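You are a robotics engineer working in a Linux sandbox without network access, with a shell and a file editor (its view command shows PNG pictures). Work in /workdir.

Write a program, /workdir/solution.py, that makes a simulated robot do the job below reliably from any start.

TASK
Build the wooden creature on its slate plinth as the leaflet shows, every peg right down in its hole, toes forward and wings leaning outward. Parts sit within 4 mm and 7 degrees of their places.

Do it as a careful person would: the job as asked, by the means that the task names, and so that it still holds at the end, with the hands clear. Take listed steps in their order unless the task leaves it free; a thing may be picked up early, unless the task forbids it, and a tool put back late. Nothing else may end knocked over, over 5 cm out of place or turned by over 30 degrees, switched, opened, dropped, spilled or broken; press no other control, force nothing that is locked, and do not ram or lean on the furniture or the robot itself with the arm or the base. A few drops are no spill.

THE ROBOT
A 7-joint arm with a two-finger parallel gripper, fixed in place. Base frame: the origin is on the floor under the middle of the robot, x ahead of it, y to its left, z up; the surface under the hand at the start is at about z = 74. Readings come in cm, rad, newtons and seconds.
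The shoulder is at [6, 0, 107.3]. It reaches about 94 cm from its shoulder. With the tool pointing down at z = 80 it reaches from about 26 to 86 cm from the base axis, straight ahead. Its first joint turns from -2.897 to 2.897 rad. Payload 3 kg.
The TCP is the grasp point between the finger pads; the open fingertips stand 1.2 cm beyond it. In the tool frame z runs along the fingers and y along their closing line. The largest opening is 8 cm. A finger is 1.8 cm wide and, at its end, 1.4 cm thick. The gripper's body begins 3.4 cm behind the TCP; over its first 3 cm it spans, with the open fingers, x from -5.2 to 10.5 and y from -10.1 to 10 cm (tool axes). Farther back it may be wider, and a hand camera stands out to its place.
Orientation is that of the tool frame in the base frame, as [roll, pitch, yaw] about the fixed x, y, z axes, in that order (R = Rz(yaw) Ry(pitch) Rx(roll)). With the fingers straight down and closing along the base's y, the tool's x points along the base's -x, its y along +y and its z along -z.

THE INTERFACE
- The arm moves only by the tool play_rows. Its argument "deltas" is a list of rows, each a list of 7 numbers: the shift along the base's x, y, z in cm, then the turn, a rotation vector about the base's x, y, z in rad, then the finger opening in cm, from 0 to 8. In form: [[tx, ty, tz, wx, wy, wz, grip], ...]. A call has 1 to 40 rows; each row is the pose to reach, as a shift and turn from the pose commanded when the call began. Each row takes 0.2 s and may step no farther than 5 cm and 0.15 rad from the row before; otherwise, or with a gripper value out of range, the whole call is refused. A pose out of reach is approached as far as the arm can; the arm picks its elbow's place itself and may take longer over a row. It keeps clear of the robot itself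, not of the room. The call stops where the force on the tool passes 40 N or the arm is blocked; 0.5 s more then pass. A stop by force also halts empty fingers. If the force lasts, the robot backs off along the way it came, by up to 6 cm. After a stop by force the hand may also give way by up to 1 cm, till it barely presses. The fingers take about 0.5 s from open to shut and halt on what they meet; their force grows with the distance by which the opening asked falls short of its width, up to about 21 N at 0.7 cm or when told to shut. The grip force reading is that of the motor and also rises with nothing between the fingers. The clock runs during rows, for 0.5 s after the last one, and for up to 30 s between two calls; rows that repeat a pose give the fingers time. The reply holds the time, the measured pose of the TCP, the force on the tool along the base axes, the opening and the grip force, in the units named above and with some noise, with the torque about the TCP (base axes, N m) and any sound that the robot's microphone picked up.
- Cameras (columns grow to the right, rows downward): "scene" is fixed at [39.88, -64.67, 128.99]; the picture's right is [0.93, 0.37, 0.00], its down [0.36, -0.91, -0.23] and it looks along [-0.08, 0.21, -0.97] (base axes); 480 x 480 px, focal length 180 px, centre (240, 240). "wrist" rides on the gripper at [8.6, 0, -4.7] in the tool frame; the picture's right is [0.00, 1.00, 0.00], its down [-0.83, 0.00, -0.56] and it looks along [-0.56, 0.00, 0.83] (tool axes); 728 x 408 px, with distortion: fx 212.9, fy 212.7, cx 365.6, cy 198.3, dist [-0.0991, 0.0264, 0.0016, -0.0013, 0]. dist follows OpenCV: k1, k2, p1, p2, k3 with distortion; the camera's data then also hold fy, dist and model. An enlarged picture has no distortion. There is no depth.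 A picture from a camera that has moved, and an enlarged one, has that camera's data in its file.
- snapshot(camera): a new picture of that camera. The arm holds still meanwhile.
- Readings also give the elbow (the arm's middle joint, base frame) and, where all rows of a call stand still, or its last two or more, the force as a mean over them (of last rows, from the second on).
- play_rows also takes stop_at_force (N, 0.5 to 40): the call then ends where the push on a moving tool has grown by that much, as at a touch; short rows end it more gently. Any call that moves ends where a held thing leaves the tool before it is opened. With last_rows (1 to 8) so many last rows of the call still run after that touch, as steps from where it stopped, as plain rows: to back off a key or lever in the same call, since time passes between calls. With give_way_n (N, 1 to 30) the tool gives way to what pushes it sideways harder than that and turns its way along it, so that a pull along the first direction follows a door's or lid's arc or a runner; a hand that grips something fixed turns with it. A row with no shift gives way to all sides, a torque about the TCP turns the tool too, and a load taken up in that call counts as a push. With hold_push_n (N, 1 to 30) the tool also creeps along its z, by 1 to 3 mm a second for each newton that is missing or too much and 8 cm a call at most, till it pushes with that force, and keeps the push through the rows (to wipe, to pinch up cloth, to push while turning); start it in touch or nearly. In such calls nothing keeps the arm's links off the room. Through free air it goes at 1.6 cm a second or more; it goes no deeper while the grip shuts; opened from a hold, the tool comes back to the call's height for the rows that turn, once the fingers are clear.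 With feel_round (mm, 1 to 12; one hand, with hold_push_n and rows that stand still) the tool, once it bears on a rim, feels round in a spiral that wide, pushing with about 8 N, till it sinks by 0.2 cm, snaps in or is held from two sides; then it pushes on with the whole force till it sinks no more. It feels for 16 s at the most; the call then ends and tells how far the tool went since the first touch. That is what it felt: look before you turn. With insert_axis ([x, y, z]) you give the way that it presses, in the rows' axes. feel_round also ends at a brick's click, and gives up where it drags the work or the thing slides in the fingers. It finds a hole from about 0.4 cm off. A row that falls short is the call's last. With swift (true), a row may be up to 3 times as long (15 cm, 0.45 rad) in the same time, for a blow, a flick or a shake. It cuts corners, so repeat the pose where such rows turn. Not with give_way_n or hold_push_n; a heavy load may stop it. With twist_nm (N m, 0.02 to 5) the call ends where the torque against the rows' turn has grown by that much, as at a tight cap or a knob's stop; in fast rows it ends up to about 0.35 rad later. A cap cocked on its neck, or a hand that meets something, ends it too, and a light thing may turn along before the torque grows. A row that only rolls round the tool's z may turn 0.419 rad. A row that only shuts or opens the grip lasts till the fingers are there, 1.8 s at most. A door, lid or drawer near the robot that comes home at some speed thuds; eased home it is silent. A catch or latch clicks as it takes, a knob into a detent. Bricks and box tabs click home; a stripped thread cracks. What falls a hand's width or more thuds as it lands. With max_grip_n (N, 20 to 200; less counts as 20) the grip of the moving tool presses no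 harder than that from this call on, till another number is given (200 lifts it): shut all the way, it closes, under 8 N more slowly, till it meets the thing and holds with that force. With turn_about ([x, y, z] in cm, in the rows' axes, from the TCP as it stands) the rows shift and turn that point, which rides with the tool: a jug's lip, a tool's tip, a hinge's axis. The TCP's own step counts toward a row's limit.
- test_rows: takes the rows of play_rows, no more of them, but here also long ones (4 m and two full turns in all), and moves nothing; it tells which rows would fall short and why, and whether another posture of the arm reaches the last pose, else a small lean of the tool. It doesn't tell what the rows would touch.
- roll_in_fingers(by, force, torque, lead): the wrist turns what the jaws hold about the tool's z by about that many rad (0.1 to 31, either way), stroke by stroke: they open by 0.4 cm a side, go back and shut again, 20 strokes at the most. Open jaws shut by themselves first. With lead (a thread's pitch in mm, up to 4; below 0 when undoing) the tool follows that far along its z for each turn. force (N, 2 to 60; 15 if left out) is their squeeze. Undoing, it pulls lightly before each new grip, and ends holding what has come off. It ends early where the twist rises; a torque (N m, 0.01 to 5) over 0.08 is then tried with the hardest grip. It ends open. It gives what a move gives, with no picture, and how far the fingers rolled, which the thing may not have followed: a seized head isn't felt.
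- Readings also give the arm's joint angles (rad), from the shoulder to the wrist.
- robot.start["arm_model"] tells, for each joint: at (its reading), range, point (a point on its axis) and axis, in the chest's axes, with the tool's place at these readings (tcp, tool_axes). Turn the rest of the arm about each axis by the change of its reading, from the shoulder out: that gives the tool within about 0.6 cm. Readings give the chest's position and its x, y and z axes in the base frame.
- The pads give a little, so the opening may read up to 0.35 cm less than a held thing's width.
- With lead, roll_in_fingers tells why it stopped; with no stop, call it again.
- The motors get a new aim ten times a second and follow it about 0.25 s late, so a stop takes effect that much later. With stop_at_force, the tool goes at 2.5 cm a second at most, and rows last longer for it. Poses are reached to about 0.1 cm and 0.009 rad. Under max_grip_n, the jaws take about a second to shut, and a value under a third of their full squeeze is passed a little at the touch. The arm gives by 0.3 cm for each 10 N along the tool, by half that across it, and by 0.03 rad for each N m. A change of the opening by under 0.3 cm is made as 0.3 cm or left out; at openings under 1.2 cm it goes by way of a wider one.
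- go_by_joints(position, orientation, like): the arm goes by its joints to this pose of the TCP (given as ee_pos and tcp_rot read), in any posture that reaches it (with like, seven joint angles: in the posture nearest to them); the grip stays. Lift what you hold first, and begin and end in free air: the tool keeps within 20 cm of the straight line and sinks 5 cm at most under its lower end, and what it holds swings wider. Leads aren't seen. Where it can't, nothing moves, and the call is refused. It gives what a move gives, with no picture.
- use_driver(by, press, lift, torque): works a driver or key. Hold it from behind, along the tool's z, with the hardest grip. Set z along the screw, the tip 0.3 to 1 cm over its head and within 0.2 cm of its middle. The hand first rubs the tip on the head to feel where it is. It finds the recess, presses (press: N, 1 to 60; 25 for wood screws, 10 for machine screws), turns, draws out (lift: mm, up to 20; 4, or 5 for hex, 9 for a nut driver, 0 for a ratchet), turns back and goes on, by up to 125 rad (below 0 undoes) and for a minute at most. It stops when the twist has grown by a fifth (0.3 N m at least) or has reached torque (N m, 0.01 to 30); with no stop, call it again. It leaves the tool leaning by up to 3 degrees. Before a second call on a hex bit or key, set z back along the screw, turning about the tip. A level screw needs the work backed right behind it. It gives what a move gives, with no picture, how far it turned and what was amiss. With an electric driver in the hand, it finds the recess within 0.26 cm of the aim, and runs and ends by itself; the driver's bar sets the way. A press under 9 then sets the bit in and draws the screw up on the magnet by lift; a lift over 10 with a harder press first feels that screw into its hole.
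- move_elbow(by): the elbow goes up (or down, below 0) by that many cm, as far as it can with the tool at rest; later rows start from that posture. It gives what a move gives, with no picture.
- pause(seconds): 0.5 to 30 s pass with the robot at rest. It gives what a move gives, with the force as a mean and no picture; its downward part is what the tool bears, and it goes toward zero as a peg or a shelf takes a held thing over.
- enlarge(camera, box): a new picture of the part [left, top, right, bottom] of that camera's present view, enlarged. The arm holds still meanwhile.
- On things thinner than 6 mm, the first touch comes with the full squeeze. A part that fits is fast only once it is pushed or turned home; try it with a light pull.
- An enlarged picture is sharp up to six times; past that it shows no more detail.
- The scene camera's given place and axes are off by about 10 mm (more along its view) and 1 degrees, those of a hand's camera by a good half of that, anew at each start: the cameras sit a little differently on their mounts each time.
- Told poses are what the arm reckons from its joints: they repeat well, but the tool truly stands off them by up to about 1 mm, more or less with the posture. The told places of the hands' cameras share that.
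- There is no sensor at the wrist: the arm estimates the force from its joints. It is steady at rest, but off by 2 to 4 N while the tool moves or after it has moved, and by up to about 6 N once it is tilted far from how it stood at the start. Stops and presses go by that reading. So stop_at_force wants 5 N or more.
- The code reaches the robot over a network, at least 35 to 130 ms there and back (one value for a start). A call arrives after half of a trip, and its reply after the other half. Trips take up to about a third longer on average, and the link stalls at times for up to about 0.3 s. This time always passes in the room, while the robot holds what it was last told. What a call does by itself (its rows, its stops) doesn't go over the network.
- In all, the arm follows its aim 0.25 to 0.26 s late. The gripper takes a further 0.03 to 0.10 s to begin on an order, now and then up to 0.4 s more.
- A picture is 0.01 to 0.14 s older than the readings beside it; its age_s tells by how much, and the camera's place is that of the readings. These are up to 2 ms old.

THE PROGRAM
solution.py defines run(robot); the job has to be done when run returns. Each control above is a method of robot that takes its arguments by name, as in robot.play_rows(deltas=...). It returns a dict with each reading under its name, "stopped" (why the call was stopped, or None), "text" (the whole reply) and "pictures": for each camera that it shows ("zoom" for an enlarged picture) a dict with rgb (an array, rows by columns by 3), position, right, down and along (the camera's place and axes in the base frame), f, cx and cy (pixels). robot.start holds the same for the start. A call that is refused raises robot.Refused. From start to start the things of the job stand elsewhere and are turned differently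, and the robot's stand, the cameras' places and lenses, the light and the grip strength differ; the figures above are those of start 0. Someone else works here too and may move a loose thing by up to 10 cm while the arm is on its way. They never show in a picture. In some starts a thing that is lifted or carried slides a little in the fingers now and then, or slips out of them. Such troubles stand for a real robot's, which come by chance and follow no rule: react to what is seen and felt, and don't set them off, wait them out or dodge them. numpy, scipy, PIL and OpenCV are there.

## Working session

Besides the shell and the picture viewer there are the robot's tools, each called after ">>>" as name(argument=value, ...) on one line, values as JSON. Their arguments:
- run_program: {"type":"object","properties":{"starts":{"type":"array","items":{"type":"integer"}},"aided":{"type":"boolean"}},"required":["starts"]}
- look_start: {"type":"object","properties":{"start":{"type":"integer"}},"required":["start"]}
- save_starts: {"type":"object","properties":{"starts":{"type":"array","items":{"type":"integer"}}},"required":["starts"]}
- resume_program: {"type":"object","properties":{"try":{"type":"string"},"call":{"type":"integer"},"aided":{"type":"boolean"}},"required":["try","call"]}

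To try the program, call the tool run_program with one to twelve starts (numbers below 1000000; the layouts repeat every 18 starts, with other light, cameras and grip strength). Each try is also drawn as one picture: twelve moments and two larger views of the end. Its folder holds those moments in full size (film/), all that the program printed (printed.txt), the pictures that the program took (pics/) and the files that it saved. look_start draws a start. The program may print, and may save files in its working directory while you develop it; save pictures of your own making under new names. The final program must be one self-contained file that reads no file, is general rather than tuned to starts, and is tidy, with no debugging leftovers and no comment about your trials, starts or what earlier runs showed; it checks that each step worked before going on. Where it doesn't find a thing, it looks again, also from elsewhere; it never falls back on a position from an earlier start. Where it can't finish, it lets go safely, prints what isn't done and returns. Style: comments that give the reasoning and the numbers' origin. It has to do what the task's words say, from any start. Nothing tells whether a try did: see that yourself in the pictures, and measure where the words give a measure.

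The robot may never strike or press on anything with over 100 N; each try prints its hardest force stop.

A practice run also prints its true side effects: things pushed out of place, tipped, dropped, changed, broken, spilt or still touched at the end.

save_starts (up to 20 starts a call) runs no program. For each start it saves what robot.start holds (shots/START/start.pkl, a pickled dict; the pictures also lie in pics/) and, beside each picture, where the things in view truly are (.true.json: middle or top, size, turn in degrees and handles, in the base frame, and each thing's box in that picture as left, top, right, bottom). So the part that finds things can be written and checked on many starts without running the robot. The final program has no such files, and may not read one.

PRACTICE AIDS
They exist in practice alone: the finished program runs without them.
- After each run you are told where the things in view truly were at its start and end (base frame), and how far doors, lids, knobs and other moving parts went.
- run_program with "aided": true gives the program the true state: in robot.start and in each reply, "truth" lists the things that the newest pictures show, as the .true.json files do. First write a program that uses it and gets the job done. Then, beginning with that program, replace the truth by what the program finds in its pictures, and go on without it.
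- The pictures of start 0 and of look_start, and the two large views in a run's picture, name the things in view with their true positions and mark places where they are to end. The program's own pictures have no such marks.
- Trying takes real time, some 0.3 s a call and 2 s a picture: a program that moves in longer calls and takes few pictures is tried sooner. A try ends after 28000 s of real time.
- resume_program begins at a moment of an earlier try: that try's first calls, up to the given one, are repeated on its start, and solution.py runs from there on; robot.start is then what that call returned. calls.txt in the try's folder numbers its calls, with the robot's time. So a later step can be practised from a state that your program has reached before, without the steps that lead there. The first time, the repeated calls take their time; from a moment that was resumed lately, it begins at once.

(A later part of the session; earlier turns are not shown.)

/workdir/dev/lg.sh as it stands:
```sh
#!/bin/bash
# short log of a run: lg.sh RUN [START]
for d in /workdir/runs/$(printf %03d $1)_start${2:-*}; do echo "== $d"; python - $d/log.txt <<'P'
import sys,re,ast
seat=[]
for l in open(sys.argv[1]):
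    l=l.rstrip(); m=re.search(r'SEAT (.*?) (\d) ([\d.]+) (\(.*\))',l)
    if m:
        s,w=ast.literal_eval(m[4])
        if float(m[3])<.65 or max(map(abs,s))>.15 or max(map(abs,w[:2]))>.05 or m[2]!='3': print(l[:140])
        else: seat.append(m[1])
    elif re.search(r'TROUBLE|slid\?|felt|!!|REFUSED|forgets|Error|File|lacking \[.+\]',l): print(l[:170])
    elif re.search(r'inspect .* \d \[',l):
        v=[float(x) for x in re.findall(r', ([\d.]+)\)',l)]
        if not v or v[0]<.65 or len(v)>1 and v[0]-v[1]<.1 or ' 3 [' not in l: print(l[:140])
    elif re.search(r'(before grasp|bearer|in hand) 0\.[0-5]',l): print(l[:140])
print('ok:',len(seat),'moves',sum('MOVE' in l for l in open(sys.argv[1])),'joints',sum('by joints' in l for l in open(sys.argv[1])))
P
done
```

```bash
cd /workdir/dev; ./lg.sh 32 19 | cut -c1-200; echo; tail -120 ../runs/032_start19/log.txt | cut -c1-200
```

```text
== /workdir/runs/032_start19
[84]   slid? 0.81 ([-0.1, 0.01, 0.03], [0.004, 0.063, -0.001])
[90]   slid? 0.92 ([0.01, 0.02, 0.1], [0.003, 0.063, -0.001]) TAKEN
[93]   felt ([-0.06, -0.2, 0.59], [0.002, 0.008, 0.001]) [-4.3  0.9  8.2]
[94]   in hand 0.23 ([0.04, -0.0, 0.04], [-0.005, -0.02, -0.0]) 2.28
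[94]   slid? 0.91 ([0.12, -0.04, -0.6], [-0.001, 0.013, -0.007]) TAKEN
[100]   felt ([0.46, 0.12, -0.22], [0.009, -0.008, 0.003]) [-4.5  0.7  1.7] stopped in row 2: it sank and bears again, or is held from two sides; the commanded pose is no
[100] TROUBLE the front leg slipped out of the fingers
[109]   forgets front leg [64.8 27.7 76.8]
[136]   slid? 0.91 ([0.04, -0.01, 0.02], [-0.015, 0.011, -0.004]) TAKEN
[139]   slid? 0.87 ([-0.01, -0.0, -0.04], [0.002, -0.02, 0.002]) TAKEN
[171]   slid? 0.89 ([0.01, 0.0, -0.07], [0.001, -0.004, -0.016])
[242] inspect front leg 3 [('front leg', 0.49)]
[242] TROUBLE the front leg is not where it was
[268] TROUBLE the fingers did not close on the front leg as they should
[276]   forgets front leg [64.7 22.9 75.9]
[303]   slid? 0.89 ([-0.02, 0.01, 0.04], [-0.007, -0.003, -0.001])
[339]   slid? 0.92 ([-0.03, 0.03, -0.0], [-0.001, 0.014, -0.001])
[398]   slid? 0.89 ([0.03, 0.01, 0.0], [-0.001, -0.001, 0.003])
[418] inspect hind leg 3 [('hind leg', 0.13)]
[418] TROUBLE the hind leg is not where it was
[424]   forgets horn [79.3 48.5 75.4]
[452]   felt ([0.04, 0.07, -0.18], [-0.013, -0.009, 0.012]) [ 1.  -2.6 14.6]
[584] SEAT red crest 3 0.64 ([-0.02, -0.05, 0.06], [-0.003, -0.006, -0.01])
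[736]   slid? 0.89 ([0.12, 0.0, 0.06], [-0.0, 0.018, -0.001])
[785] TROUBLE the arm was stopped on its way up (stopped in row 5: the held thing left the tool; the commanded pose is now the measured one)
[793]   forgets left wing [ 62.  -14.2  77.6]
[818]     !! heard: thud
[818] TROUBLE the arm was stopped on its way (stopped in row 12: the held thing left the tool; the commanded pose is now the measured one)
[828]   forgets left wing [ 67.4 -11.3  77.6]
[893]   forgets right wing [64.7 33.1 76.4]
[905] inspect left wing 3 [('left wing', 0.49), ('right wing', 0.35)]
[905] TROUBLE the left wing is not where it was
[912]   forgets ruff [56.  37.6 75.9]
[947] inspect left wing 3 [('left wing', 0.49), ('right wing', 0.35)]
[947] TROUBLE the left wing is not where it was
[953]   forgets ruff [56.  37.6 75.9]
[1008]   forgets right wing [64.7 33.1 76.4]
[1128] TROUBLE there is no way to take the right wing to its seat
ok: 9 moves 22 joints 5

[749]   seen ([0.04, 0.05, -0.0], [0.001, 0.001, 0.003])
[750]   opened 2.72 [-0.6  0.2  1.3]
[760] SEAT neck 3 0.91 ([0.0, 0.02, -0.01], [0.004, 0.005, 0.015])
[763]     elbow [-0.18 -0.18  0.  ] [0.03 0.  ] 
[772] inspect left wing 3 [('left wing', 0.98), ('right wing', 0.71)]
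[772]   moved by ([0.02, 0.03, 0.01], [-0.02, -0.002, 0.006]) [ 70.01 -15.88  74.86]
[772] MOVE left wing 11.9 p-1 w4.3 g1.5 t34/43 c0.6/1.2 holder
[776]     elbow [-0.11 -0.11  0.04] [0.01 0.  ] 
[778]   before grasp 1.0 ([-0.02, -0.02, 0.01], [0.001, 0.005, -0.003])
[781]   at grasp ([-0.02, 0.01, -0.02], [0.002, -0.002, 0.004]) [ 1.5 -0.9  5.8]
[782]   shut 4.15 4.26 [ 1.7 -1.1  5. ]
[784]   in hand 0.99 ([0.05, -0.02, -0.06], [0.007, -0.002, 0.004]) 4.15
[784]     by way out
[785] TROUBLE the arm was stopped on its way up (stopped in row 5: the held thing left the tool; the commanded pose is now the measured one)
[793]   forgets left wing [ 62.  -14.2  77.6]
[793] searched, lacking []
[802] inspect left wing 3 [('left wing', 0.97), ('right wing', 0.72)]
[802]   moved by ([-0.0, 0.08, -0.0], [0.008, 0.0, -0.002]) [ 67.82 -14.68  75.58]
[802] MOVE left wing 11.6 p3 w4.2 g1.7 t47/38 c2.1/0.7 holder
[806]   before grasp 0.98 ([0.01, -0.01, -0.0], [0.003, 0.002, -0.001])
[812]   at grasp ([0.0, 0.04, -0.0], [0.007, 0.0, 0.003]) [ 2.3 -0.9  5.4]
[813]   shut 4.15 4.23 [ 2.2 -0.9  5.5]
[815]   in hand 0.99 ([0.05, -0.03, 0.04], [-0.042, 0.009, 0.027]) 4.15
[815]     by way out
[816]     by joints
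[818]     !! heard: thud
[818] TROUBLE the arm was stopped on its way (stopped in row 12: the held thing left the tool; the commanded pose is now the measured one)
[823]     elbow [0.41 0.22 0.  ] [0.1 0. ] 
[827]     elbow [0.25 0.25 0.  ] [0.04 0.  ] 
[828]   forgets left wing [ 67.4 -11.3  77.6]
[828] searched, lacking []
[837]     elbow [0.43 0.24 0.08] [0.22 0.  ] 
[840] inspect left wing 3 [('left wing', 0.95), ('right wing', 0.7)]
[840]   moved by ([0.04, 0.01, -0.04], [0.009, -0.001, -0.015]) [ 82.79 -12.31  74.58]
[840] MOVE left wing 14.4 p-1 w2.6 g1.5 t0/6 c0.4/0.1 table
[844]   before grasp 0.99 ([0.01, -0.02, -0.02], [-0.002, -0.003, 0.001])
[846]   at grasp ([0.01, -0.02, -0.0], [0.003, 0.002, 0.002]) [ 0.8 -1.2  3. ]
[847]   shut 2.55 2.6 [ 1.2 -1.4  2.6]
[849]   in hand 0.94 ([0.02, -0.04, -0.01], [0.0, -0.001, -0.014]) 2.55
[852]     elbow [0.48 0.32 0.01] [0.03 0.  ] 
[855]   in hand 0.96 ([0.03, 0.03, -0.02], [0.003, -0.001, -0.001]) 2.55
[856]   laid ([0.07, -0.02, -0.03], [0.003, 0.001, -0.004]) [ 0.9 -1.1  3.3] 
[857]   opened 4.35 [ 1.4 -1.1  3.5]
[861]     elbow [0.33 0.33 0.01] [0.05 0.  ] 
[868] inspect left wing 3 [('right wing', 0.7), ('left wing', 0.49)]
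[868]   moved by ([0.05, -0.05, -0.11], [-0.56, 0.008, 0.012]) [64.74 33.1  76.41]
[874]     elbow [-0.37 -0.37 -0.  ] [0.04 0.  ] 
[878]     elbow [-0.31 -0.31 -0.01] [0.05 0.  ] 
[882]     elbow [-0.19 -0.19  0.  ] [0.07 0.  ] 
[892]     elbow [-0.63 -0.43 -0.06] [0.05 0.  ] 
[893]   forgets right wing [64.7 33.1 76.4]
[893] searched, lacking []
[896]     elbow [-0.16 -0.16  0.  ] [0.04 0.  ] 
[905] inspect left wing 3 [('left wing', 0.49), ('right wing', 0.35)]
[905] TROUBLE the left wing is not where it was
[908]     elbow [-0.21 -0.21  0.01] [0.02 0.  ] 
[912]   forgets ruff [56.  37.6 75.9]
[915]     elbow [-0.54 -0.54 -0.31] [0.03 0.  ] 
[921]     elbow [-0.45 -0.29 -0.01] [0.04 0.  ] 
[937]     elbow [-0.5  -0.11 -0.05] [0.05 0.  ] 
[938] searched, lacking []
[947] inspect left wing 3 [('left wing', 0.49), ('right wing', 0.35)]
[947] TROUBLE the left wing is not where it was
[953]   forgets ruff [56.  37.6 75.9]
[974]     elbow [-0.41 -0.41 -0.05] [0.03 0.  ] 
[975] searched, lacking []
[984] inspect left wing 3 [('right wing', 0.69), ('left wing', 0.49)]
[984]   moved by ([-0.06, -0.03, -0.17], [-0.549, 0.006, -0.006]) [64.74 33.09 76.4 ]
[990]     elbow [-0.5  -0.35 -0.01] [0.04 0.  ] 
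[994]     elbow [-0.25 -0.25 -0.  ] [0.01 0.  ] 
[1007]     elbow [-0.58 -0.3  -0.06] [0.05 0.  ] 
[1008]   forgets right wing [64.7 33.1 76.4]
[1008] searched, lacking []
[1017] inspect left wing 3 [('left wing', 0.98), ('right wing', 0.69)]
[1017]   moved by ([-0.02, 0.04, -0.01], [0.006, -0.005, -0.005]) [64.66 33.21 75.9 ]
[1017] MOVE left wing 11.4 p-1 w4.3 g1.1 t36/39 c0.8/1.0 holder
[1021]   before grasp 0.99 ([-0.01, 0.03, -0.0], [0.001, 0.005, 0.004])
[1027]   at grasp ([0.04, -0.07, -0.08], [-0.002, 0.001, -0.002]) [-3.  -1.6  2.5]
[1028]   shut 4.18 4.33 [-2.9 -1.6  2.3]
[1030]   in hand 0.98 ([0.01, 0.02, 0.03], [-0.006, -0.008, 0.01]) 4.18
[1030]     by way out
[1031]     by joints
[1034]   in hand 0.99 ([-0.02, 0.0, 0.03], [0.049, 0.004, 0.02]) 4.18
[1034]   bearer 1.0 ([0.02, -0.05, -0.0], [-0.0, 0.0, 0.0])
[1039]   over hole ([-0.03, -0.01, 2.08], [-0.001, -0.005, 0.001]) [-1.4 -2.2  3.4]
[1040]   down ([-0.04, -0.0, 0.03], [-0.001, -0.005, 0.001]) [-1.2 -0.8  8.1] 
[1041]   in hand 0.99 ([-0.07, 0.01, 0.03], [0.005, 0.011, -0.001]) 4.18
[1041]   seen ([-0.04, 0.03, 0.06], [-0.009, -0.012, -0.004])
[1042]   opened 5.98 [-0.9 -1.   5.1]
[1043]     by way out
[1047]     elbow [0.82 0.3  0.04] [0.03 0.  ] 
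[1053]     elbow [0.35 0.35 0.05] [0.03 0.  ] 
[1057] inspect left wing 3 [('left wing', 0.94), ('right wing', 0.09)]
[1057]   moved by ([-0.01, 0.02, -0.03], [-0.003, 0.013, 0.003]) [ 76.15 -12.93  79.46]
[1057] MOVE left wing 4.6 p1 w0.6 g1.5 t18/18 c0.4/0.3 body
[1061]     elbow [-0.3  -0.3  -0.02] [0.02 0.  ] 
[1064]   before grasp 0.93 ([0.04, 0.01, 0.01], [-0.0, -0.006, -0.0])
[1068]   at grasp ([-0.0, 0.0, 0.0], [-0.001, -0.001, -0.002]) [ 0.1 -0.5  1.6]
[1069]   shut 0.58 0.58 [-0.1 -0.5  1.7]
[1071]   in hand 0.91 ([-0.03, 0.01, -0.03], [-0.003, -0.001, 0.001]) 0.58
[1075]   in hand 0.96 ([0.02, -0.02, 0.01], [0.002, -0.0, -0.006]) 0.58
[1075]   bearer 0.94 ([0.01, 0.02, -0.01], [0.002, 0.001, 0.005])
[1080]   over hole ([-0.04, 0.09, 2.12], [-0.001, 0.005, 0.006]) [ 1.8 -1.4  3.8]
[1081]   down ([-0.05, 0.02, 0.04], [-0.002, 0.005, 0.006]) [ 0.3 -0.9  7.5] 
[1082]   in hand 0.94 ([-0.0, 0.01, -0.02], [-0.0, -0.006, 0.001]) 0.58
[1082]   seen ([-0.02, 0.04, 0.06], [-0.002, -0.001, 0.006])
[1083]   opened 2.38 [ 1.2 -0.8  5. ]
[1093] SEAT left wing 3 0.88 ([-0.01, 0.03, 0.01], [-0.029, -0.013, 0.007])
[1096]     elbow [0.47 0.29 0.  ] [0.02 0.  ] 
[1105]     elbow [ 0.34  0.21 -0.01] [0.01 0.  ] 
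[1108] inspect right wing 3 [('right wing', 0.88)]
[1108]   moved by ([0.04, 0.06, 0.02], [0.013, -0.014, 0.003]) [71.71 50.98 74.97]
[1108] SHOVE right wing [75.7 46.2 76.2] [72.9 51.  76.2]
[1113]     elbow [-0.26 -0.26  0.  ] [0.01 0.  ] 
[1117]   shoved ([0.02, -0.04, 0.04], [-0.002, 0.0, -0.002]) [ 2.1 -2.1  3.6] None
[1127]     elbow [ 0.19  0.19 -0.01] [0.03 0.  ] 
[1128] inspect right wing 3 [('right wing', 0.88)]
[1128]   moved by ([-0.39, 1.51, -2.49], [0.061, -0.176, -0.102]) [71.19 51.71 74.65]
[1128] MOVE right wing inf p0 w0.6 g1.4 t92/16 cinf/0.3 body
[1128] TROUBLE there is no way to take the right wing to its seat
```

```bash
cd /workdir/dev; cat src/30_vision.py
```

```text
# ---------------------------------------------------------------------------- pictures

def ramp(x, low, high):
    return np.clip((x - low) / (high - low), 0, 1)


def tint(rgb):
    """Redness, blueness and lightness of colours that are scaled so that the grey mat reads 100."""
    r, g, b = np.moveaxis(np.log(np.maximum(rgb, 0) + 10), -1, 0)
    return r - g, b - g, (r + g + b) / 3 - np.log(110)


def likeness(colour, rgb):
    """From 0 to 1, how much pixels look like a paint. The ramps lie between the paints' measured tints."""
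    red, blue, light = tint(rgb)
    if colour == "teal":
        return ramp(-red, 0.2, 0.45)
    if colour == "purple":
        return ramp(blue, 0.15, 0.35) * ramp(red, 0.03, 0.15)
    if colour == "yellow":
        return ramp(-blue, 0.6, 0.85) * ramp(-red, -0.42, -0.3)
    if colour == "orange":
        return ramp(red - blue, 0.95, 1.25) * ramp(red, 0.3, 0.42) * ramp(-blue - 0.7 * red, 0.0, 0.2)
    if colour == "red":
        return ramp(red, 0.65, 0.9)
    if colour in ("peg", "holder"):
        return ramp(red - blue, 0.15, 0.35) * ramp(-red, -0.9, -0.7) * ramp(-blue, 0.0, 0.1)
    if colour == "cream":
        return ramp(red - blue, 0.05, 0.14) * ramp(-red, -0.3, -0.2) * ramp(-blue, 0.0, 0.06)
    if colour == "grey":
        return ramp(-np.hypot(red, blue), -0.22, -0.1)
    return np.ones_like(light)


class View:
    """A picture as an ideal pinhole camera would have taken it, and that camera's pose."""

    def __init__(self, picture, mount=np.eye(4), grey=(130, 130, 130), blockers=()):
        self.f, self.centre = picture["f"], np.array([picture["cx"], picture["cy"]]) - 0.5
        self.raw = picture["rgb"]
        if picture.get("dist") is not None:
            lens = np.array([[self.f, 0, self.centre[0]], [0, picture["fy"], self.centre[1]], [0, 0, 1]])
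            ideal = lens.copy()
            ideal[1, 1] = self.f
            self.raw = cv2.undistort(self.raw, lens, np.asarray(picture["dist"], float), None, ideal)
        self.size = np.array(self.raw.shape[1::-1])
        axes = Rotation.from_matrix(np.c_[picture["right"], picture["down"], picture["along"]]).as_matrix()
        self.told = pose(picture["position"], axes)
        self.T = self.told @ mount
        self.blockers = list(blockers)      # the gripper, and what it holds
        self.balance(grey)

    def balance(self, grey):
        self.rgb = cv2.GaussianBlur(self.raw.astype(np.float32), (0, 0), 0.7) * (100 / np.float32(grey))
        self.masks = {}

    def project(self, points, T=None):
        """Pixels and depths."""
        T = self.T if T is None else T
        local = (points - T[:3, 3]) @ T[:3, :3]
        depth = np.maximum(local[..., 2], 0.5)
        return self.centre + self.f * local[..., :2] / depth[..., None], depth

    def on_level(self, pixels, z):
        ray = np.insert((np.asarray(pixels) - self.centre) / self.f, 2, 1, axis=-1) @ self.T[:3, :3].T
        return self.T[:3, 3] + ray * ((z - self.T[2, 3]) / np.minimum(ray[..., 2:], -1e-3))

    def shows(self, pixels, border=2):
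        return np.all((pixels > border) & (pixels < self.size - 1 - border), axis=-1)

    def sample(self, pixels, image=None):
        pixels = pixels.astype(np.float32)
        return cv2.remap(self.rgb if image is None else image, pixels[..., 0], pixels[..., 1],
                         cv2.INTER_LINEAR, borderMode=cv2.BORDER_REPLICATE)

    def mask(self, colour):
        if colour not in self.masks:
            like = likeness(colour, self.rgb)
            if colour == "cream":   # its hue is nearly the table's, but it holds more blue than what is around it
                size = int(2.2 * self.f / (self.T[2, 3] - TABLE)) | 1
                blue = cv2.GaussianBlur(np.log(self.rgb[..., 2] + 10), (0, 0), 1)
                like *= ramp(cv2.morphologyEx(blue, cv2.MORPH_TOPHAT, np.ones((size, size))), 0.07, 0.17)
            self.masks[colour] = like.astype(np.float32)
        return self.masks[colour]

    def paint(self, shape):
        return self.mask(shape.colour) + (self.mask("orange") if shape is TAIL else 0)

    def outlines(self, shape, T):
        """The outlines of the shape's colours in the picture, the far ones first."""
        seen = sorted(((*self.project(carry(T, corners)), colour) for corners, colour in shape.patches),
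                      key=lambda patch: -patch[1].mean())
        return [(cv2.convexHull(pixels.astype(np.float32))[:, 0], colour) for pixels, _, colour in seen]

    def covered(self, things, margin=0, bare=True):
        """The pixels that these things take up; without bare, only those with the things' main paint."""
        image = np.zeros(self.raw.shape[:2], np.uint8)
        for thing in things:
            for outline, colour in self.outlines(thing.shape, thing.T):
                cv2.fillConvexPoly(image, np.round(outline).astype(np.int32), int(bare or colour not in ("peg", "pale")))
        return cv2.dilate(image, np.ones((2 * margin + 1,) * 2)) > 0


# ---------------------------------------------------------------------------- fitting models to edges

def in_the_way(view, shape, T, others):
    """Those of the other things that may hide a part of the shape."""
    eye, middle = view.T[:3, 3], carry(T, shape.middle)
    sight = middle - eye
    return [other for other in [*view.blockers, *others] if np.linalg.norm(
        other.middle - eye - sight * np.clip((other.middle - eye) @ sight / (sight @ sight), 0, 1)
    ) < shape.radius + other.shape.radius]


def visible_edges(view, shape, T, others=()):
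    """The edge samples that the view should show: their numbers, their places, and the way outward."""
    s = shape.samples
    eye = carry(inverse(T), view.T[:3, 3])
    sight = unit(eye - s["at"])
    f1, f2 = (s["n1"] * sight).sum(1), (s["n2"] * sight).sum(1)
    outline = s["kind"] == Shape.OUTLINE
    k = np.flatnonzero(np.where(outline, f1 * f2 < 0, f1 > 0.2) & (np.abs((s["along"] * sight).sum(1)) < 0.95))
    k = k[view.shows(view.project(carry(T, s["at"][k]))[0], 6)]
    k = k[~shape.hides(eye, s["at"][k])]
    n1, n2, kind = s["n1"][k], s["n2"][k], s["kind"][k, None]
    out = unit(np.cross(s["along"][k], sight[k]))
    out *= np.sign((out * np.where(kind == Shape.OUTLINE, n1 + n2, n2)).sum(1))[:, None]
    # A rounded edge stands back from the sharp one by its radius times this.
    back = ((n1 + n2) * out).sum(1) / np.maximum(1 + (n1 * n2).sum(1), 0.3) - 1
    at = s["at"][k] - out * (s["rounding"][k] * np.maximum(back, 0))[:, None]
    clear = np.ones(len(k), bool)
    for other in in_the_way(view, shape, T, others):
        into = inverse(other.T)
        clear &= ~other.shape.hides(carry(into, view.T[:3, 3]), carry(into @ T, at + 0.3 * sight[k]), -0.03)
    return k[clear], at[clear], out[clear]


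def in_sight(view, shape, T, others):
    """Whether the view should show enough of the shape's edges (4 cm of them) to judge by."""
    return len(visible_edges(view, shape, T, others)[0]) > 26


def match_edges(view, shape, T, reach, others=()):
    """Searches across each visible edge, up to reach cm either way, for its image.

    Gives the samples' numbers and own places, the pixels found, the search directions and weights.
    """
    k, at, out = visible_edges(view, shape, T, others)
    if len(k) == 0:
        return k, at, np.zeros((0, 2)), np.zeros((0, 2)), np.zeros(0)
    s = shape.samples
    u, depth = view.project(carry(T, at))
    along = unit(view.project(carry(T, at + 0.01 * s["along"][k]))[0] - u)
    normal = np.c_[along[:, 1], -along[:, 0]]
    normal *= np.sign((normal * (view.project(carry(T, at + 0.01 * out))[0] - u)).sum(1))[:, None]
    span = max(reach * view.f / np.median(depth), 1.5)
    step = max(0.75, span / 16)
    half = int(np.ceil(span / step))
    offsets = np.arange(-half - 4, half + 5) * step
    line = u[:, None] + offsets[None, :, None] * normal[:, None]
    rgb = sum(view.sample(line + t * along[:, None]) for t in (-1.5, 0, 1.5)) / 3
    red, blue, light = tint(rgb)

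    def jump(x, d):
        return x[:, 4 + d:x.shape[1] - 4 + d] - x[:, 4 - d:x.shape[1] - 4 - d]

    kind, colour = s["kind"][k, None], s["colour"][k]
    # Shadows change lightness alone, so along outlines a change of hue counts for more.
    strength = np.where(kind == Shape.RIM, np.maximum(-jump(light, 2), 0),
                        np.sqrt(jump(red, 2) ** 2 + jump(blue, 2) ** 2 + 0.3 * jump(light, 2) ** 2))
    like = np.ones(light.shape)
    for c in set(colour):
        like[colour == c] = likeness(c, rgb[colour == c])
    painted = (colour != "any")[:, None] & (kind != Shape.RIM)
    fits = np.where(painted, (0.1 + 0.9 * like[:, :-8]) * (1 - 0.65 * like[:, 8:]), 0.5)
    score = strength / (strength + 0.12) * fits
    best = (score * np.exp(-0.4 * (offsets[4:-4] / span) ** 2) * (1 + 0.1 * np.log(strength + 0.01))).argmax(1)
    # Blur mixes the two sides' colours, so the edge lies at the centre of the change in plain RGB.
    rows = np.arange(len(k))[:, None]
    near = rgb[rows, best[:, None] + np.arange(9)]
    slope = np.maximum((np.diff(near, axis=1) * unit(near[:, 6] - near[:, 2])[:, None]).sum(2), 0) ** 2
    slope *= np.exp(-0.5 * ((np.arange(8) - 3.5) / 2.5) ** 2)
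    found = offsets[best + 4] + step * (slope @ (np.arange(8) - 3.5)) / (slope.sum(1) + 1e-6)
    return k, at, u + found[:, None] * normal, normal, ramp(score[rows[:, 0], best], 0.05, 0.3)


def fit(shape, T, views, others=(), reaches=(0.5, 0.3, 0.15, 0.1), spread=(1, 1, 1, 0.3, 0.3, 0.3), prior=None,
        frame=None, floor=None):
    """Moves a model until its edges lie on those of the views; gives its pose and the share that agrees.

    spread says how far it may be from the prior pose: shifts of the frame's origin and turns about
    it, in the frame's axes (if left out, the model's middle with the base's axes). floor gives the
    height under points, for a thing that lies loose.
    """
    prior = T if prior is None else prior
    frame = pose(carry(prior, shape.middle)) if frame is None else frame
    axes, pivot = frame[:3, :3], carry(inverse(prior), frame[:3, 3])
    stiffness = 1 / np.square(spread)
    agree = 0.0
    for reach in reaches:
        matches = [(v, *match_edges(v, shape, T, reach, others)[1:]) for v in views]
        if sum(len(m[1]) for m in matches) < 10:
            return T, 0.0
        for _ in range(5):
            rows, errors, weights, pixels = [], [], [], []
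            for view, at, found, normal, weight in matches:
                X = carry(T, at)
                u, depth = view.project(X)
                g = np.c_[normal, -(normal * (u - view.centre)).sum(1) / view.f] @ view.T[:3, :3].T
                rows.append(np.c_[g @ axes, np.cross(X - carry(T, pivot), g) @ axes])
                errors.append((normal * (found - u)).sum(1) * depth / view.f)
                weights.append(weight)
                pixels.append(depth / view.f)
            J, e, w = np.vstack(rows), np.concatenate(errors), np.concatenate(weights)
            # Neighbouring samples share their errors, so each counts as good to 0.7 mm only.
            robust = w / (1 + (e / max(0.3 * reach, 0.03)) ** 2) ** 2 / 0.07 ** 2
            gone = np.r_[(carry(T, pivot) - frame[:3, 3]) @ axes, turn_vector(T[:3, :3] @ prior[:3, :3].T) @ axes]
            normal_matrix, pull = J.T @ (robust[:, None] * J) + np.diag(stiffness), J.T @ (robust * e) - stiffness * gone
            if floor:
                X = carry(T, shape.corners)
                gaps = X[:, 2] - floor(X)
                low = gaps < gaps.min() + 0.05
                row = np.r_[axes[2], np.cross(X[low].mean(0) - carry(T, pivot), EZ) @ axes]
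                weight = 300 / (1 + (max(gaps.min(), 0) / 0.3) ** 2) ** 2      # it may lie on something else
                normal_matrix, pull = normal_matrix + weight * np.outer(row, row), pull - weight * gaps.min() * row
            x = np.linalg.solve(normal_matrix, pull)
            T = shifted(turned_about(T, turn(axes @ x[3:]), carry(T, pivot)), axes @ x[:3])
        agree = float(np.mean((w > 0.3) & (np.abs(e) < 0.045 + 0.5 * np.concatenate(pixels))))
    return T, agree


def paint_share(shape, T, views, others):
    """How well the shape's paint fills its outline (three quarters count as all) and ends there."""
    within, around = [], []
    for view in views:
        depth = view.project(carry(T, shape.middle))[1]
        near = [other for other in in_the_way(view, shape, T, others) if other.shape.name != "holder"]
        hidden = view.covered([other for other in near if view.project(other.middle)[1] < depth])
        whole = [view.covered([Thing(shape, T), *near * beside], int(margin * view.f / depth) + 1)
                 for beside, margin in ((0, 0.7), (1, 0.1))]
        within.append(view.paint(shape)[view.covered([Thing(shape, T)], bare=False) & ~hidden])
        around.append(view.paint(shape)[whole[0] & ~whole[1]])
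    within, around = (np.concatenate([*shares, [0]]).mean() for shares in (within, around))
    return min(1, within / (0.55 if shape is HORN else 0.75)) * (1 - around)


def overlap(a, b):
    """Whether a good part of one thing lies inside the other."""
    for one, other in ((a, b), (b, a)):
        if np.linalg.norm(one.middle - other.middle) < one.shape.radius + other.shape.radius:
            points = carry(inverse(other.T) @ one.T, one.shape.skin(0.4))
            if np.mean(np.any([(points @ p[:, :3].T + p[:, 3]).max(1) < 0.15 for p in other.shape.planes], 0)) > 0.2:
                return True
    return False


# ---------------------------------------------------------------------------- finding things

def best_match(features, templates, angles):
    """Slides turned templates over feature maps of the same scale; gives score, row, column and angle.

    Each template is a function of the template's own x and y in cells; its weights add up to zero.
    """
    best = (-np.inf, 0, 0, 0)
    for angle in angles:
        score = sum(cv2.filter2D(feature.astype(np.float32), -1, template(angle).astype(np.float32))
                    for feature, template in zip(features, templates))
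        best = max(best, (score.max(), *np.unravel_index(score.argmax(), score.shape), angle))
    return best


def contrast(inside, around, cell, half):
    """A template that takes the mean over some rectangles less the mean over the rest of others."""
    grid = np.stack(np.meshgrid(*[np.arange(-round(half / cell), round(half / cell) + 1) * cell] * 2, indexing="ij"), -1)

    def template(angle):
        x, y = np.moveaxis(grid @ turn(angle * EZ)[:2, :2], -1, 0)
        first, second = (np.any([(x > a) & (x < b) & (y > c) & (y < d) for a, b, c, d in boxes], 0)
                         for boxes in (inside, around))
        return first / first.sum() - (second & ~first) / (second & ~first).sum()
    return template


def from_above(view, T, cell, half):
    """The picture laid onto the level square around T; gives its tints and the cells' places."""
    steps = np.arange(-half, half + cell / 2, cell)
    places = carry(T, np.stack(np.broadcast_arrays(steps[:, None], steps, 0.0), -1))
    pixels, depth = view.project(places)
    seen = view.shows(pixels) & (depth > 1)
    return [np.where(seen, t, np.median(t[seen]) if seen.any() else 0) for t in tint(view.sample(pixels))], places


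def find_board(view):
    """The mat is less warm in hue than the table around it and has teal things on it; the plinth is darker."""
    (red, blue, light), places = from_above(view, pose((40, 0, MAT)), 1.0, 90)
    mat, plinth = (*BOARD_X, *BOARD_Y), (-8.5, 8.5, -4.8, 4.8)
    middling = ramp(blue - red - np.median(blue - red), 0.08, 0.25) * ramp(np.median(light) - light, -0.7, -0.4)
    dark = np.minimum(cv2.medianBlur(light.astype(np.float32), 5) - cv2.blur(light, (25, 25)), 0).clip(-0.3)
    score, i, j, angle = best_match((middling + 4 * ramp(-red, 0.25, 0.45), -dark),
                                    (contrast([mat], [(-43, 43, -25, 13)], 1.0, 50),
                                     contrast([plinth], [(-12, 12, -9, 7.5)], 1.0, 50)), np.radians(np.arange(0, 360, 3)))
    return pose(places[i, j], turn(angle * EZ)), score


def find_plinth(view, near, within):
    """Looks for the four dark holes, up to some cm from where they are expected."""
    (_, _, light), places = from_above(view, near, 0.15, within + 6)
    holes = [(x - l / 2, x + l / 2, y - 0.54, y + 0.54) for x, l in ((4, 1.08), (-3.4, 1.68)) for y in (-1.5, 1.5)]
    dark = np.minimum(cv2.morphologyEx(light, cv2.MORPH_BLACKHAT, np.ones((15, 15))), 0.5)
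    score, i, j, angle = best_match([dark], [contrast(holes, [(-6, 6.5, -3.3, 3.3)], 0.15, 7.5)], np.arange(-7, 8) * 0.035)
    return pose(places[i, j], near[:3, :3] @ turn(angle * EZ)), score


def calibrate(views, plinth, mount):
    """The camera's true mount and the plinth's pose that together explain all views of the plinth.

    With each view comes the plinth's pose as fitted to it alone, in the camera's frame.
    """
    matches = [match_edges(view, PLINTH, view.T @ T, 0.1)[1:] for view, T in views]

    def unpack(x):
        return pose(x[:3], turn(x[3:6])), pose(x[6:9], turn(x[9] * EZ))

    def misfit(x, scale):
        mount, plinth = unpack(x)
        errors = []
        for (view, _), (at, found, normal, weight) in zip(views, matches):
            pixels, depth = view.project(carry(plinth, at), view.told @ mount)
            errors.append(((found - pixels) * normal).sum(1) * depth / view.f * weight)
        errors = np.concatenate(errors) / scale
        errors = scale * np.sign(errors) * np.sqrt(np.log1p(errors ** 2))       # stray matches count little
        # Weak priors: the mount is off by about 6 mm and 0.6 degrees, and the plinth stands on the mat.
        return np.r_[errors, 0.1 * x[:3], 6 * x[3:6], 3 * (x[8] - MAT - PLINTH_HEIGHT)]

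    x = np.r_[mount[:3, 3], turn_vector(mount[:3, :3]), plinth[:3, 3], heading(plinth)]
    for scale in (1.0, 0.25, 0.06):
        x = least_squares(misfit, x, args=[scale]).x
    return unpack(x)


def silhouette_guesses(view, shape, spot, floor):
    """For each way the shape may lie near the spot, the poses whose outline matches the paint best, with scores."""
    centre, depth = view.project(spot)
    scale = 6 * depth / view.f                      # 6 pixels to the cm are enough for this
    half = int(6 * (1.5 * shape.radius + 2))
    crop = np.array([[scale, 0, half - scale * centre[0]], [0, scale, half - scale * centre[1]]])
    paint, peg = (cv2.warpAffine(cv2.blur(mask, (max(1, round(1 / scale)),) * 2), crop, (2 * half + 1,) * 2)
                  for mask in (view.paint(shape), view.mask("peg")))
    guesses = []
    for down in shape.rests:
        lying = turn_onto(down, -EZ)
        best = []
        for yaw in np.arange(24) * np.pi / 12:
            R = turn(yaw * EZ) @ lying
            T = pose(spot - R @ shape.middle, R)
            T[2, 3] += floor - carry(T, shape.corners)[:, 2].min()
            outlines = [(outline * scale, colour) for outline, colour in view.outlines(shape, T)]
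            corners = np.vstack([outline for outline, _ in outlines])
            corner, size = corners.min(0) - 4, np.ceil(np.ptp(corners, axis=0)).astype(int) + 9
            if size.max() > 2 * half:
                continue
            image = np.zeros(size[::-1], np.uint8)
            for outline, colour in outlines:
                cv2.fillConvexPoly(image, np.round(16 * (outline - corner)).astype(np.int32),
                                   {"peg": 1, "pale": 3}.get(colour, 2), shift=4)
            inside, pegs = image == 2, image == 1
            if inside.sum() < 20:
                continue
            ring = (cv2.dilate(image, np.ones((7, 7))) > 0) & ~inside
            score = cv2.matchTemplate(paint, np.float32(inside / inside.sum() - ring / ring.sum()), cv2.TM_CCORR)
            if pegs.sum() > 10:
                score += 0.15 * (cv2.matchTemplate(peg, np.float32(pegs / pegs.sum()), cv2.TM_CCORR) - 0.7)
            _, top, _, place = cv2.minMaxLoc(score)
            middle = carry(T, shape.middle)
            moved = view.project(middle)[0] + (np.array(place) - crop[:, 2] - corner) / scale
            best.append((top, shifted(T, view.on_level(moved, middle[2]) - middle)))
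        peaks = [g for g, before, after in zip(best, best[-1:] + best, best[1:] + best[:1])
                 if g[0] >= max(before[0], after[0])]
        guesses += sorted(peaks, key=lambda g: -g[0])[:3]
    return guesses
```

```bash
cd /workdir/dev; cat lib.py | head -150; cat top.py; cat showcalls.py; ls ../runs/032_start19 ../runs/032_start19/film; cat ../runs/032_start19/printed.txt
```

```text
import sys,glob,pickle
sys.path.insert(0,'/workdir/dev')
def src(*pre):
    g={"OFFLINE":1}
    for f in sorted(glob.glob('/workdir/dev/src/*.py')):
        if not pre or f.split('/')[-1][:2] in pre: exec(compile(open(f).read(),f,'exec'),g)
    return {k:v for k,v in g.items() if not k.startswith('__')}
import numpy as np, cv2
np.set_printoptions(suppress=True,linewidth=200,precision=3)
from rect import tile
def pics(run):
    L=pickle.load(open(f'/workdir/runs/{run}/log.pkl','rb')); P=[]
    for r in L:
        p=list(r['pictures'].values())[0]; p['tag']=r.get('tag'); p['q']=r.get('q'); P.append(p)
    return P
def overlay(G,view,items,reach=.1,sc=1.5,crop=True,pad=25):
    im=np.clip(cv2.resize(view.rgb,None,fx=sc,fy=sc)*1.3,0,255).astype('u1')[...,::-1].copy(); U=[]
    for shape,T in items:
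        k,at,found,n,w=G['match_edges'](view,shape,T,reach); u=view.project(G['carry'](T,at))[0]; U.append(u)
        for a,b,ww in zip(u,found,w):
            ok=ww>.3 and np.linalg.norm(a-b)*view.project(T[:3,3])[1]/view.f<.06
            cv2.circle(im,tuple(((a+.5)*sc*16-8).astype(int)),20,(0,255,0) if ok else (0,0,255),-1,cv2.LINE_AA,4)
    U=np.vstack(U)
    if crop and len(U):
        a=np.maximum((U.min(0)*sc-pad).astype(int),0); b=(U.max(0)*sc+pad).astype(int); im=im[a[1]:b[1],a[0]:b[0]]
    return im
def sheet(ims,h=300,W=1700,out='/workdir/dev/t.png'):
    rows=[[]];w=0
    for i in ims:
        s=min(h/i.shape[0],2*h/i.shape[1]); i=cv2.resize(i,None,fx=s,fy=s,interpolation=cv2.INTER_AREA); c=np.zeros((h+1,i.shape[1]+2,3),'u1'); c[:i.shape[0],:i.shape[1]]=i[:h+1]
        if w+c.shape[1]>W: rows.append([]); w=0
        rows[-1].append(c); w+=c.shape[1]
    cv2.imwrite(out,tile([np.hstack(r) for r in rows],1))
class Refused(Exception): pass
class Done(BaseException): pass
def unpack(rep):
    rep=dict(rep); rep['pictures']={k:dict(p,rgb=cv2.imdecode(p['rgb'],1)) for k,p in rep['pictures'].items()}; return rep
def rundir(n): a,b=str(n).split(':'); return glob.glob(f'/workdir/runs/{int(a):03d}_start{b}')[0]
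class Replay:
    Refused=Refused
    def __init__(s,n,stop=None):
        s.log=load_rec(rundir(n)); s.start=unpack(s.log[0][2]); s.k=0; s.stop=stop
    def __getattr__(s,n):
        def f(**kw):
            s.k+=1
            if s.k>=len(s.log) or (s.stop and s.k>s.stop): raise Done()
            m,kw0,rep=s.log[s.k]
            if m!=n: print('DIVERGED at',s.k,n,m); raise Done()
            if isinstance(rep,str): raise Refused(rep)
            return unpack(rep)
        return f
class Mock:
    """perfect kinematics, pictures are the start's"""
    Refused=Refused
    def __init__(s,n,G):
        s.start=pickle.load(open(f'/workdir/shots/{n}/start.pkl','rb')); s.G=G; s.k=G['Kinematics'](s.start); s.r=dict(s.start); s.calls=0
        s.T=G['pose'](s.r['ee_pos'],G['Rotation'].from_euler('xyz',s.r['tcp_rot']).as_matrix()); s.q=np.array([s.r['joint angles']])
    def rep(s):
        s.calls+=1; return dict(s.r,ee_pos=s.T[:3,3].tolist(),tcp_rot=s.G['Rotation'].from_matrix(s.T[:3,:3]).as_euler('xyz').tolist(),**{'joint angles':s.q[0].tolist()})
    def go(s,deltas):
        G=s.G; q=s.q; ok=True
        for d in deltas:
            T=G['pose'](s.T[:3,3]+d[:3],G['turn'](d[3:6])@s.T[:3,:3]); q,st=s.k.solve(T[None],q,10); ok&=bool(st[0])
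        return T,q,ok
    def play_rows(s,deltas,**kw):
        assert 0<len(deltas)<=40
        P=[np.eye(4)]+[s.G['pose'](d[:3],s.G['turn'](d[3:6])) for d in deltas]
        for a,b in zip(P,P[1:]): d,w=s.G['apart'](a,b); assert d<=5 and w<=.15,(d,w)
        s.T,s.q,ok=s.go(deltas); s.r['opening']=deltas[-1][6]; return s.rep()
    def test_rows(s,deltas): s.calls+=1; return dict(text='ok' if s.go(deltas)[2] else 'would fall short')
    def go_by_joints(s,position,orientation,like):
        G=s.G; s.T=G['pose'](position,G['Rotation'].from_euler('xyz',orientation).as_matrix()); s.q=np.array([like]); print('by joints'); return s.rep()
    def move_elbow(s,by): s.q=s.k.solve(s.T[None],s.q,20,True)[0]; return s.rep()
    def enlarge(s,camera,box): s.calls+=1; return dict(pictures=dict(zoom=s.start['pictures']['wrist']))

def truth(n):
    L=pickle.load(open('/workdir/dev/layouts.pkl','rb'))[int(str(n).split(':')[-1])%18]; return list(L.values())
def draw(G,view,things,sc=1,col=(255,255,255),im=None):
    if im is None: im=np.clip(cv2.resize(view.rgb,None,fx=sc,fy=sc)*1.3,0,255).astype('u1')[...,::-1].copy()
    for t in things:
        k,at,_=G['visible_edges'](view,t.shape,t.T); u=view.project(G['carry'](t.T,at))[0]
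        for a in u: cv2.circle(im,tuple(((a+.5)*sc*16-8).astype(int)),9,col,-1,cv2.LINE_AA,4)
    return im
def report(G,shop,n):
    T=truth(n)
    for p in shop.parts:
        d,t=min(((np.linalg.norm(p.middle-t['centre']),t) for t in T),key=lambda x:x[0]); tilt=np.degrees(np.arccos(p.T[2,2]))
        bad=d>.35 or p.shape.name not in t['name'] or abs(tilt-t['tilt'])>5
        if bad or getattr(p,'score',1)<.6: print('  ',p.shape.name,p.middle.round(1),'score',round(getattr(p,'score',0),2),'|',t['name'],round(d,2),'tilt',round(tilt),t['tilt'],'BAD' if bad else '')
    print(n,'lacking',[s.name for s in shop.lacking(shop.parts)])
def mockshop(G,k):
    d=pickle.load(open(f'/workdir/dev/lay_{k}.pkl','rb')); W=G['Workshop']; w=W.__new__(W); w.arm=G['Arm'](Mock(k,G)); w.camera=G['Camera'](w.arm); w.set_board(d['board'])
    S={s.name:s for s in G['KIT']}; w.parts=[G['Thing'](S[n],T,None if h is None else w.holders[h]) for n,T,h in d['parts']]; return w
def at_call(G,n,call):
    """Builder with the last snapshot before the call and the arm as at the call"""
    d=rundir(n); L=load_rec(d); S=pickle.load(open(d+'/states.pkl','rb')); c=max(k for k in S if k<call); s=S[c]
    R=Replay.__new__(Replay); R.log=L; R.start=unpack(L[0][2]); R.k=call; R.stop=None
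    W=G['Workshop']; w=W.__new__(W); w.arm=G['Arm'](R); w.camera=G['Camera'](w.arm); w.set_board(s['board']); w.plinth.T=s['plinth']
    w.camera.mount,w.camera.grey,w.camera.told=s['mount'],s['grey'],s['told']; N={x.name:x for x in G['KIT']}; seats=[x for st in G['STEPS'] for x in st]
    w.parts=[G['Thing'](N[p[0]],p[1]) for p in s['parts']]; T=w.things(); b=G['Builder'](w)
    for t,p in zip(w.parts,s['parts']):
        t.into,t.seat=None if p[2] is None else T[p[2]],None if p[3] is None else seats[p[3]]
        if p[4]: b.checked.add(t)
    nm,kw,r=next(x for x in L[call::-1] if not isinstance(x[2],str) and x[2].get('ee_pos') is not None and x[0]!='test_rows')
    w.arm.note(r); w.arm.grip=kw['deltas'][-1][6] if 'deltas' in kw else r['opening']
    return b

def load_rec(d):
    f=open(d+'/rec.pkl','rb'); L=[]
    while True:
        try: x=pickle.load(f)
        except Exception: return L
        if isinstance(x,list): return x
        L.append(x)
# top.py "K:name"...: plan view round a part (x of the base to the top)
from lib import *
G=src(); globals().update(G); ims=[]
COL=dict(teal=(140,140,0),purple=(160,40,120),peg=(120,180,220),holder=(50,90,150),grey=(150,150,150),cream=(200,230,240),yellow=(0,220,240),red=(0,0,220),orange=(0,130,250),any=(90,90,90),pale=(200,230,240))
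def plan_view(w,c,half=14,sc=16):
    im=np.full((2*half*sc,2*half*sc,3),(170,205,225),'u1'); P=[]
    for t in [Thing(BOARD,w.board),Thing(SURROUNDINGS,w.board),*w.things()]:
        for p,col in t.shape.pieces: X=carry(t.T,p); P.append((X[:,2].max() if t.shape is not SURROUNDINGS else 0,X,col))
    px=lambda X:np.int32(np.c_[c[1]-X[:,1],c[0]-X[:,0]]*sc+half*sc)
    for z,X,col in sorted(P,key=lambda p:p[0]): cv2.fillConvexPoly(im,cv2.convexHull(px(X)),COL[col])
    d=c[:2]-(6,0); d=d/np.linalg.norm(d); a=px(np.array([np.r_[c[:2]-d*8,0],np.r_[c[:2]-d*12,0]])); cv2.arrowedLine(im,tuple(a[0]),tuple(a[1]),(0,0,0),2)
    return im,px
if __name__=='__main__':
  for a in sys.argv[1:]:
    k,name=a.split(':'); w=mockshop(G,int(k))
    for t in w.parts:
        if t.shape.name.endswith(name):
            r=np.linalg.norm(t.middle[:2]-(6,0))
            if name=='horn' and r<75: continue
            im,px=plan_view(w,t.middle,12,12); z=carry(t.T,t.shape.corners)[:,2]
            cv2.putText(im,f'{k} {t.shape.name[:5]} r{r:.0f} z{z.min():.1f}-{z.max():.1f}',(5,20),0,.55,(0,0,0),2); ims.append(im)
  sheet(ims,h=240)
# showcalls.py RUN:START call... : montage of the pictures of those calls
from lib import *
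L=load_rec(rundir(sys.argv[1])); ims=[]
for k in sys.argv[2:]:
    r=L[int(k)][2]
    for p in r['pictures'].values():
        im=cv2.imdecode(p['rgb'],1)[...,::-1].copy(); cv2.putText(im,k,(5,25),0,.8,(0,255,255),2); ims.append(im)
sheet(ims,h=310)
../runs/032_start19:
calls.txt
film
film.png
grasps.pkl
log.txt
pics
printed.txt
rec.pkl
solution.py
states.pkl

../runs/032_start19/film:
00_0s.png
01_43s.png
02_99s.png
03_175s.png
04_254s.png
05_358s.png
06_496s.png
07_704s.png
08_965s.png
09_1132s.png
10_1335s.png
11_1539s.png
Setback: the front leg slipped out of the fingers
Setback: the front leg is not where it was
Setback: the fingers did not close on the front leg as they should
Setback: the hind leg is not where it was
Setback: the arm was stopped on its way up (stopped in row 5: the held thing left the tool; the commanded pose is now the measured one)
Setback: the arm was stopped on its way (stopped in row 12: the held thing left the tool; the commanded pose is now the measured one)
Setback: the left wing is not where it was
Setback: the left wing is not where it was
Setback: there is no way to take the right wing to its seat
Not built in: right wing, ruff, head, horn, horn.
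wall 1792 cpu 291 MB 435
```

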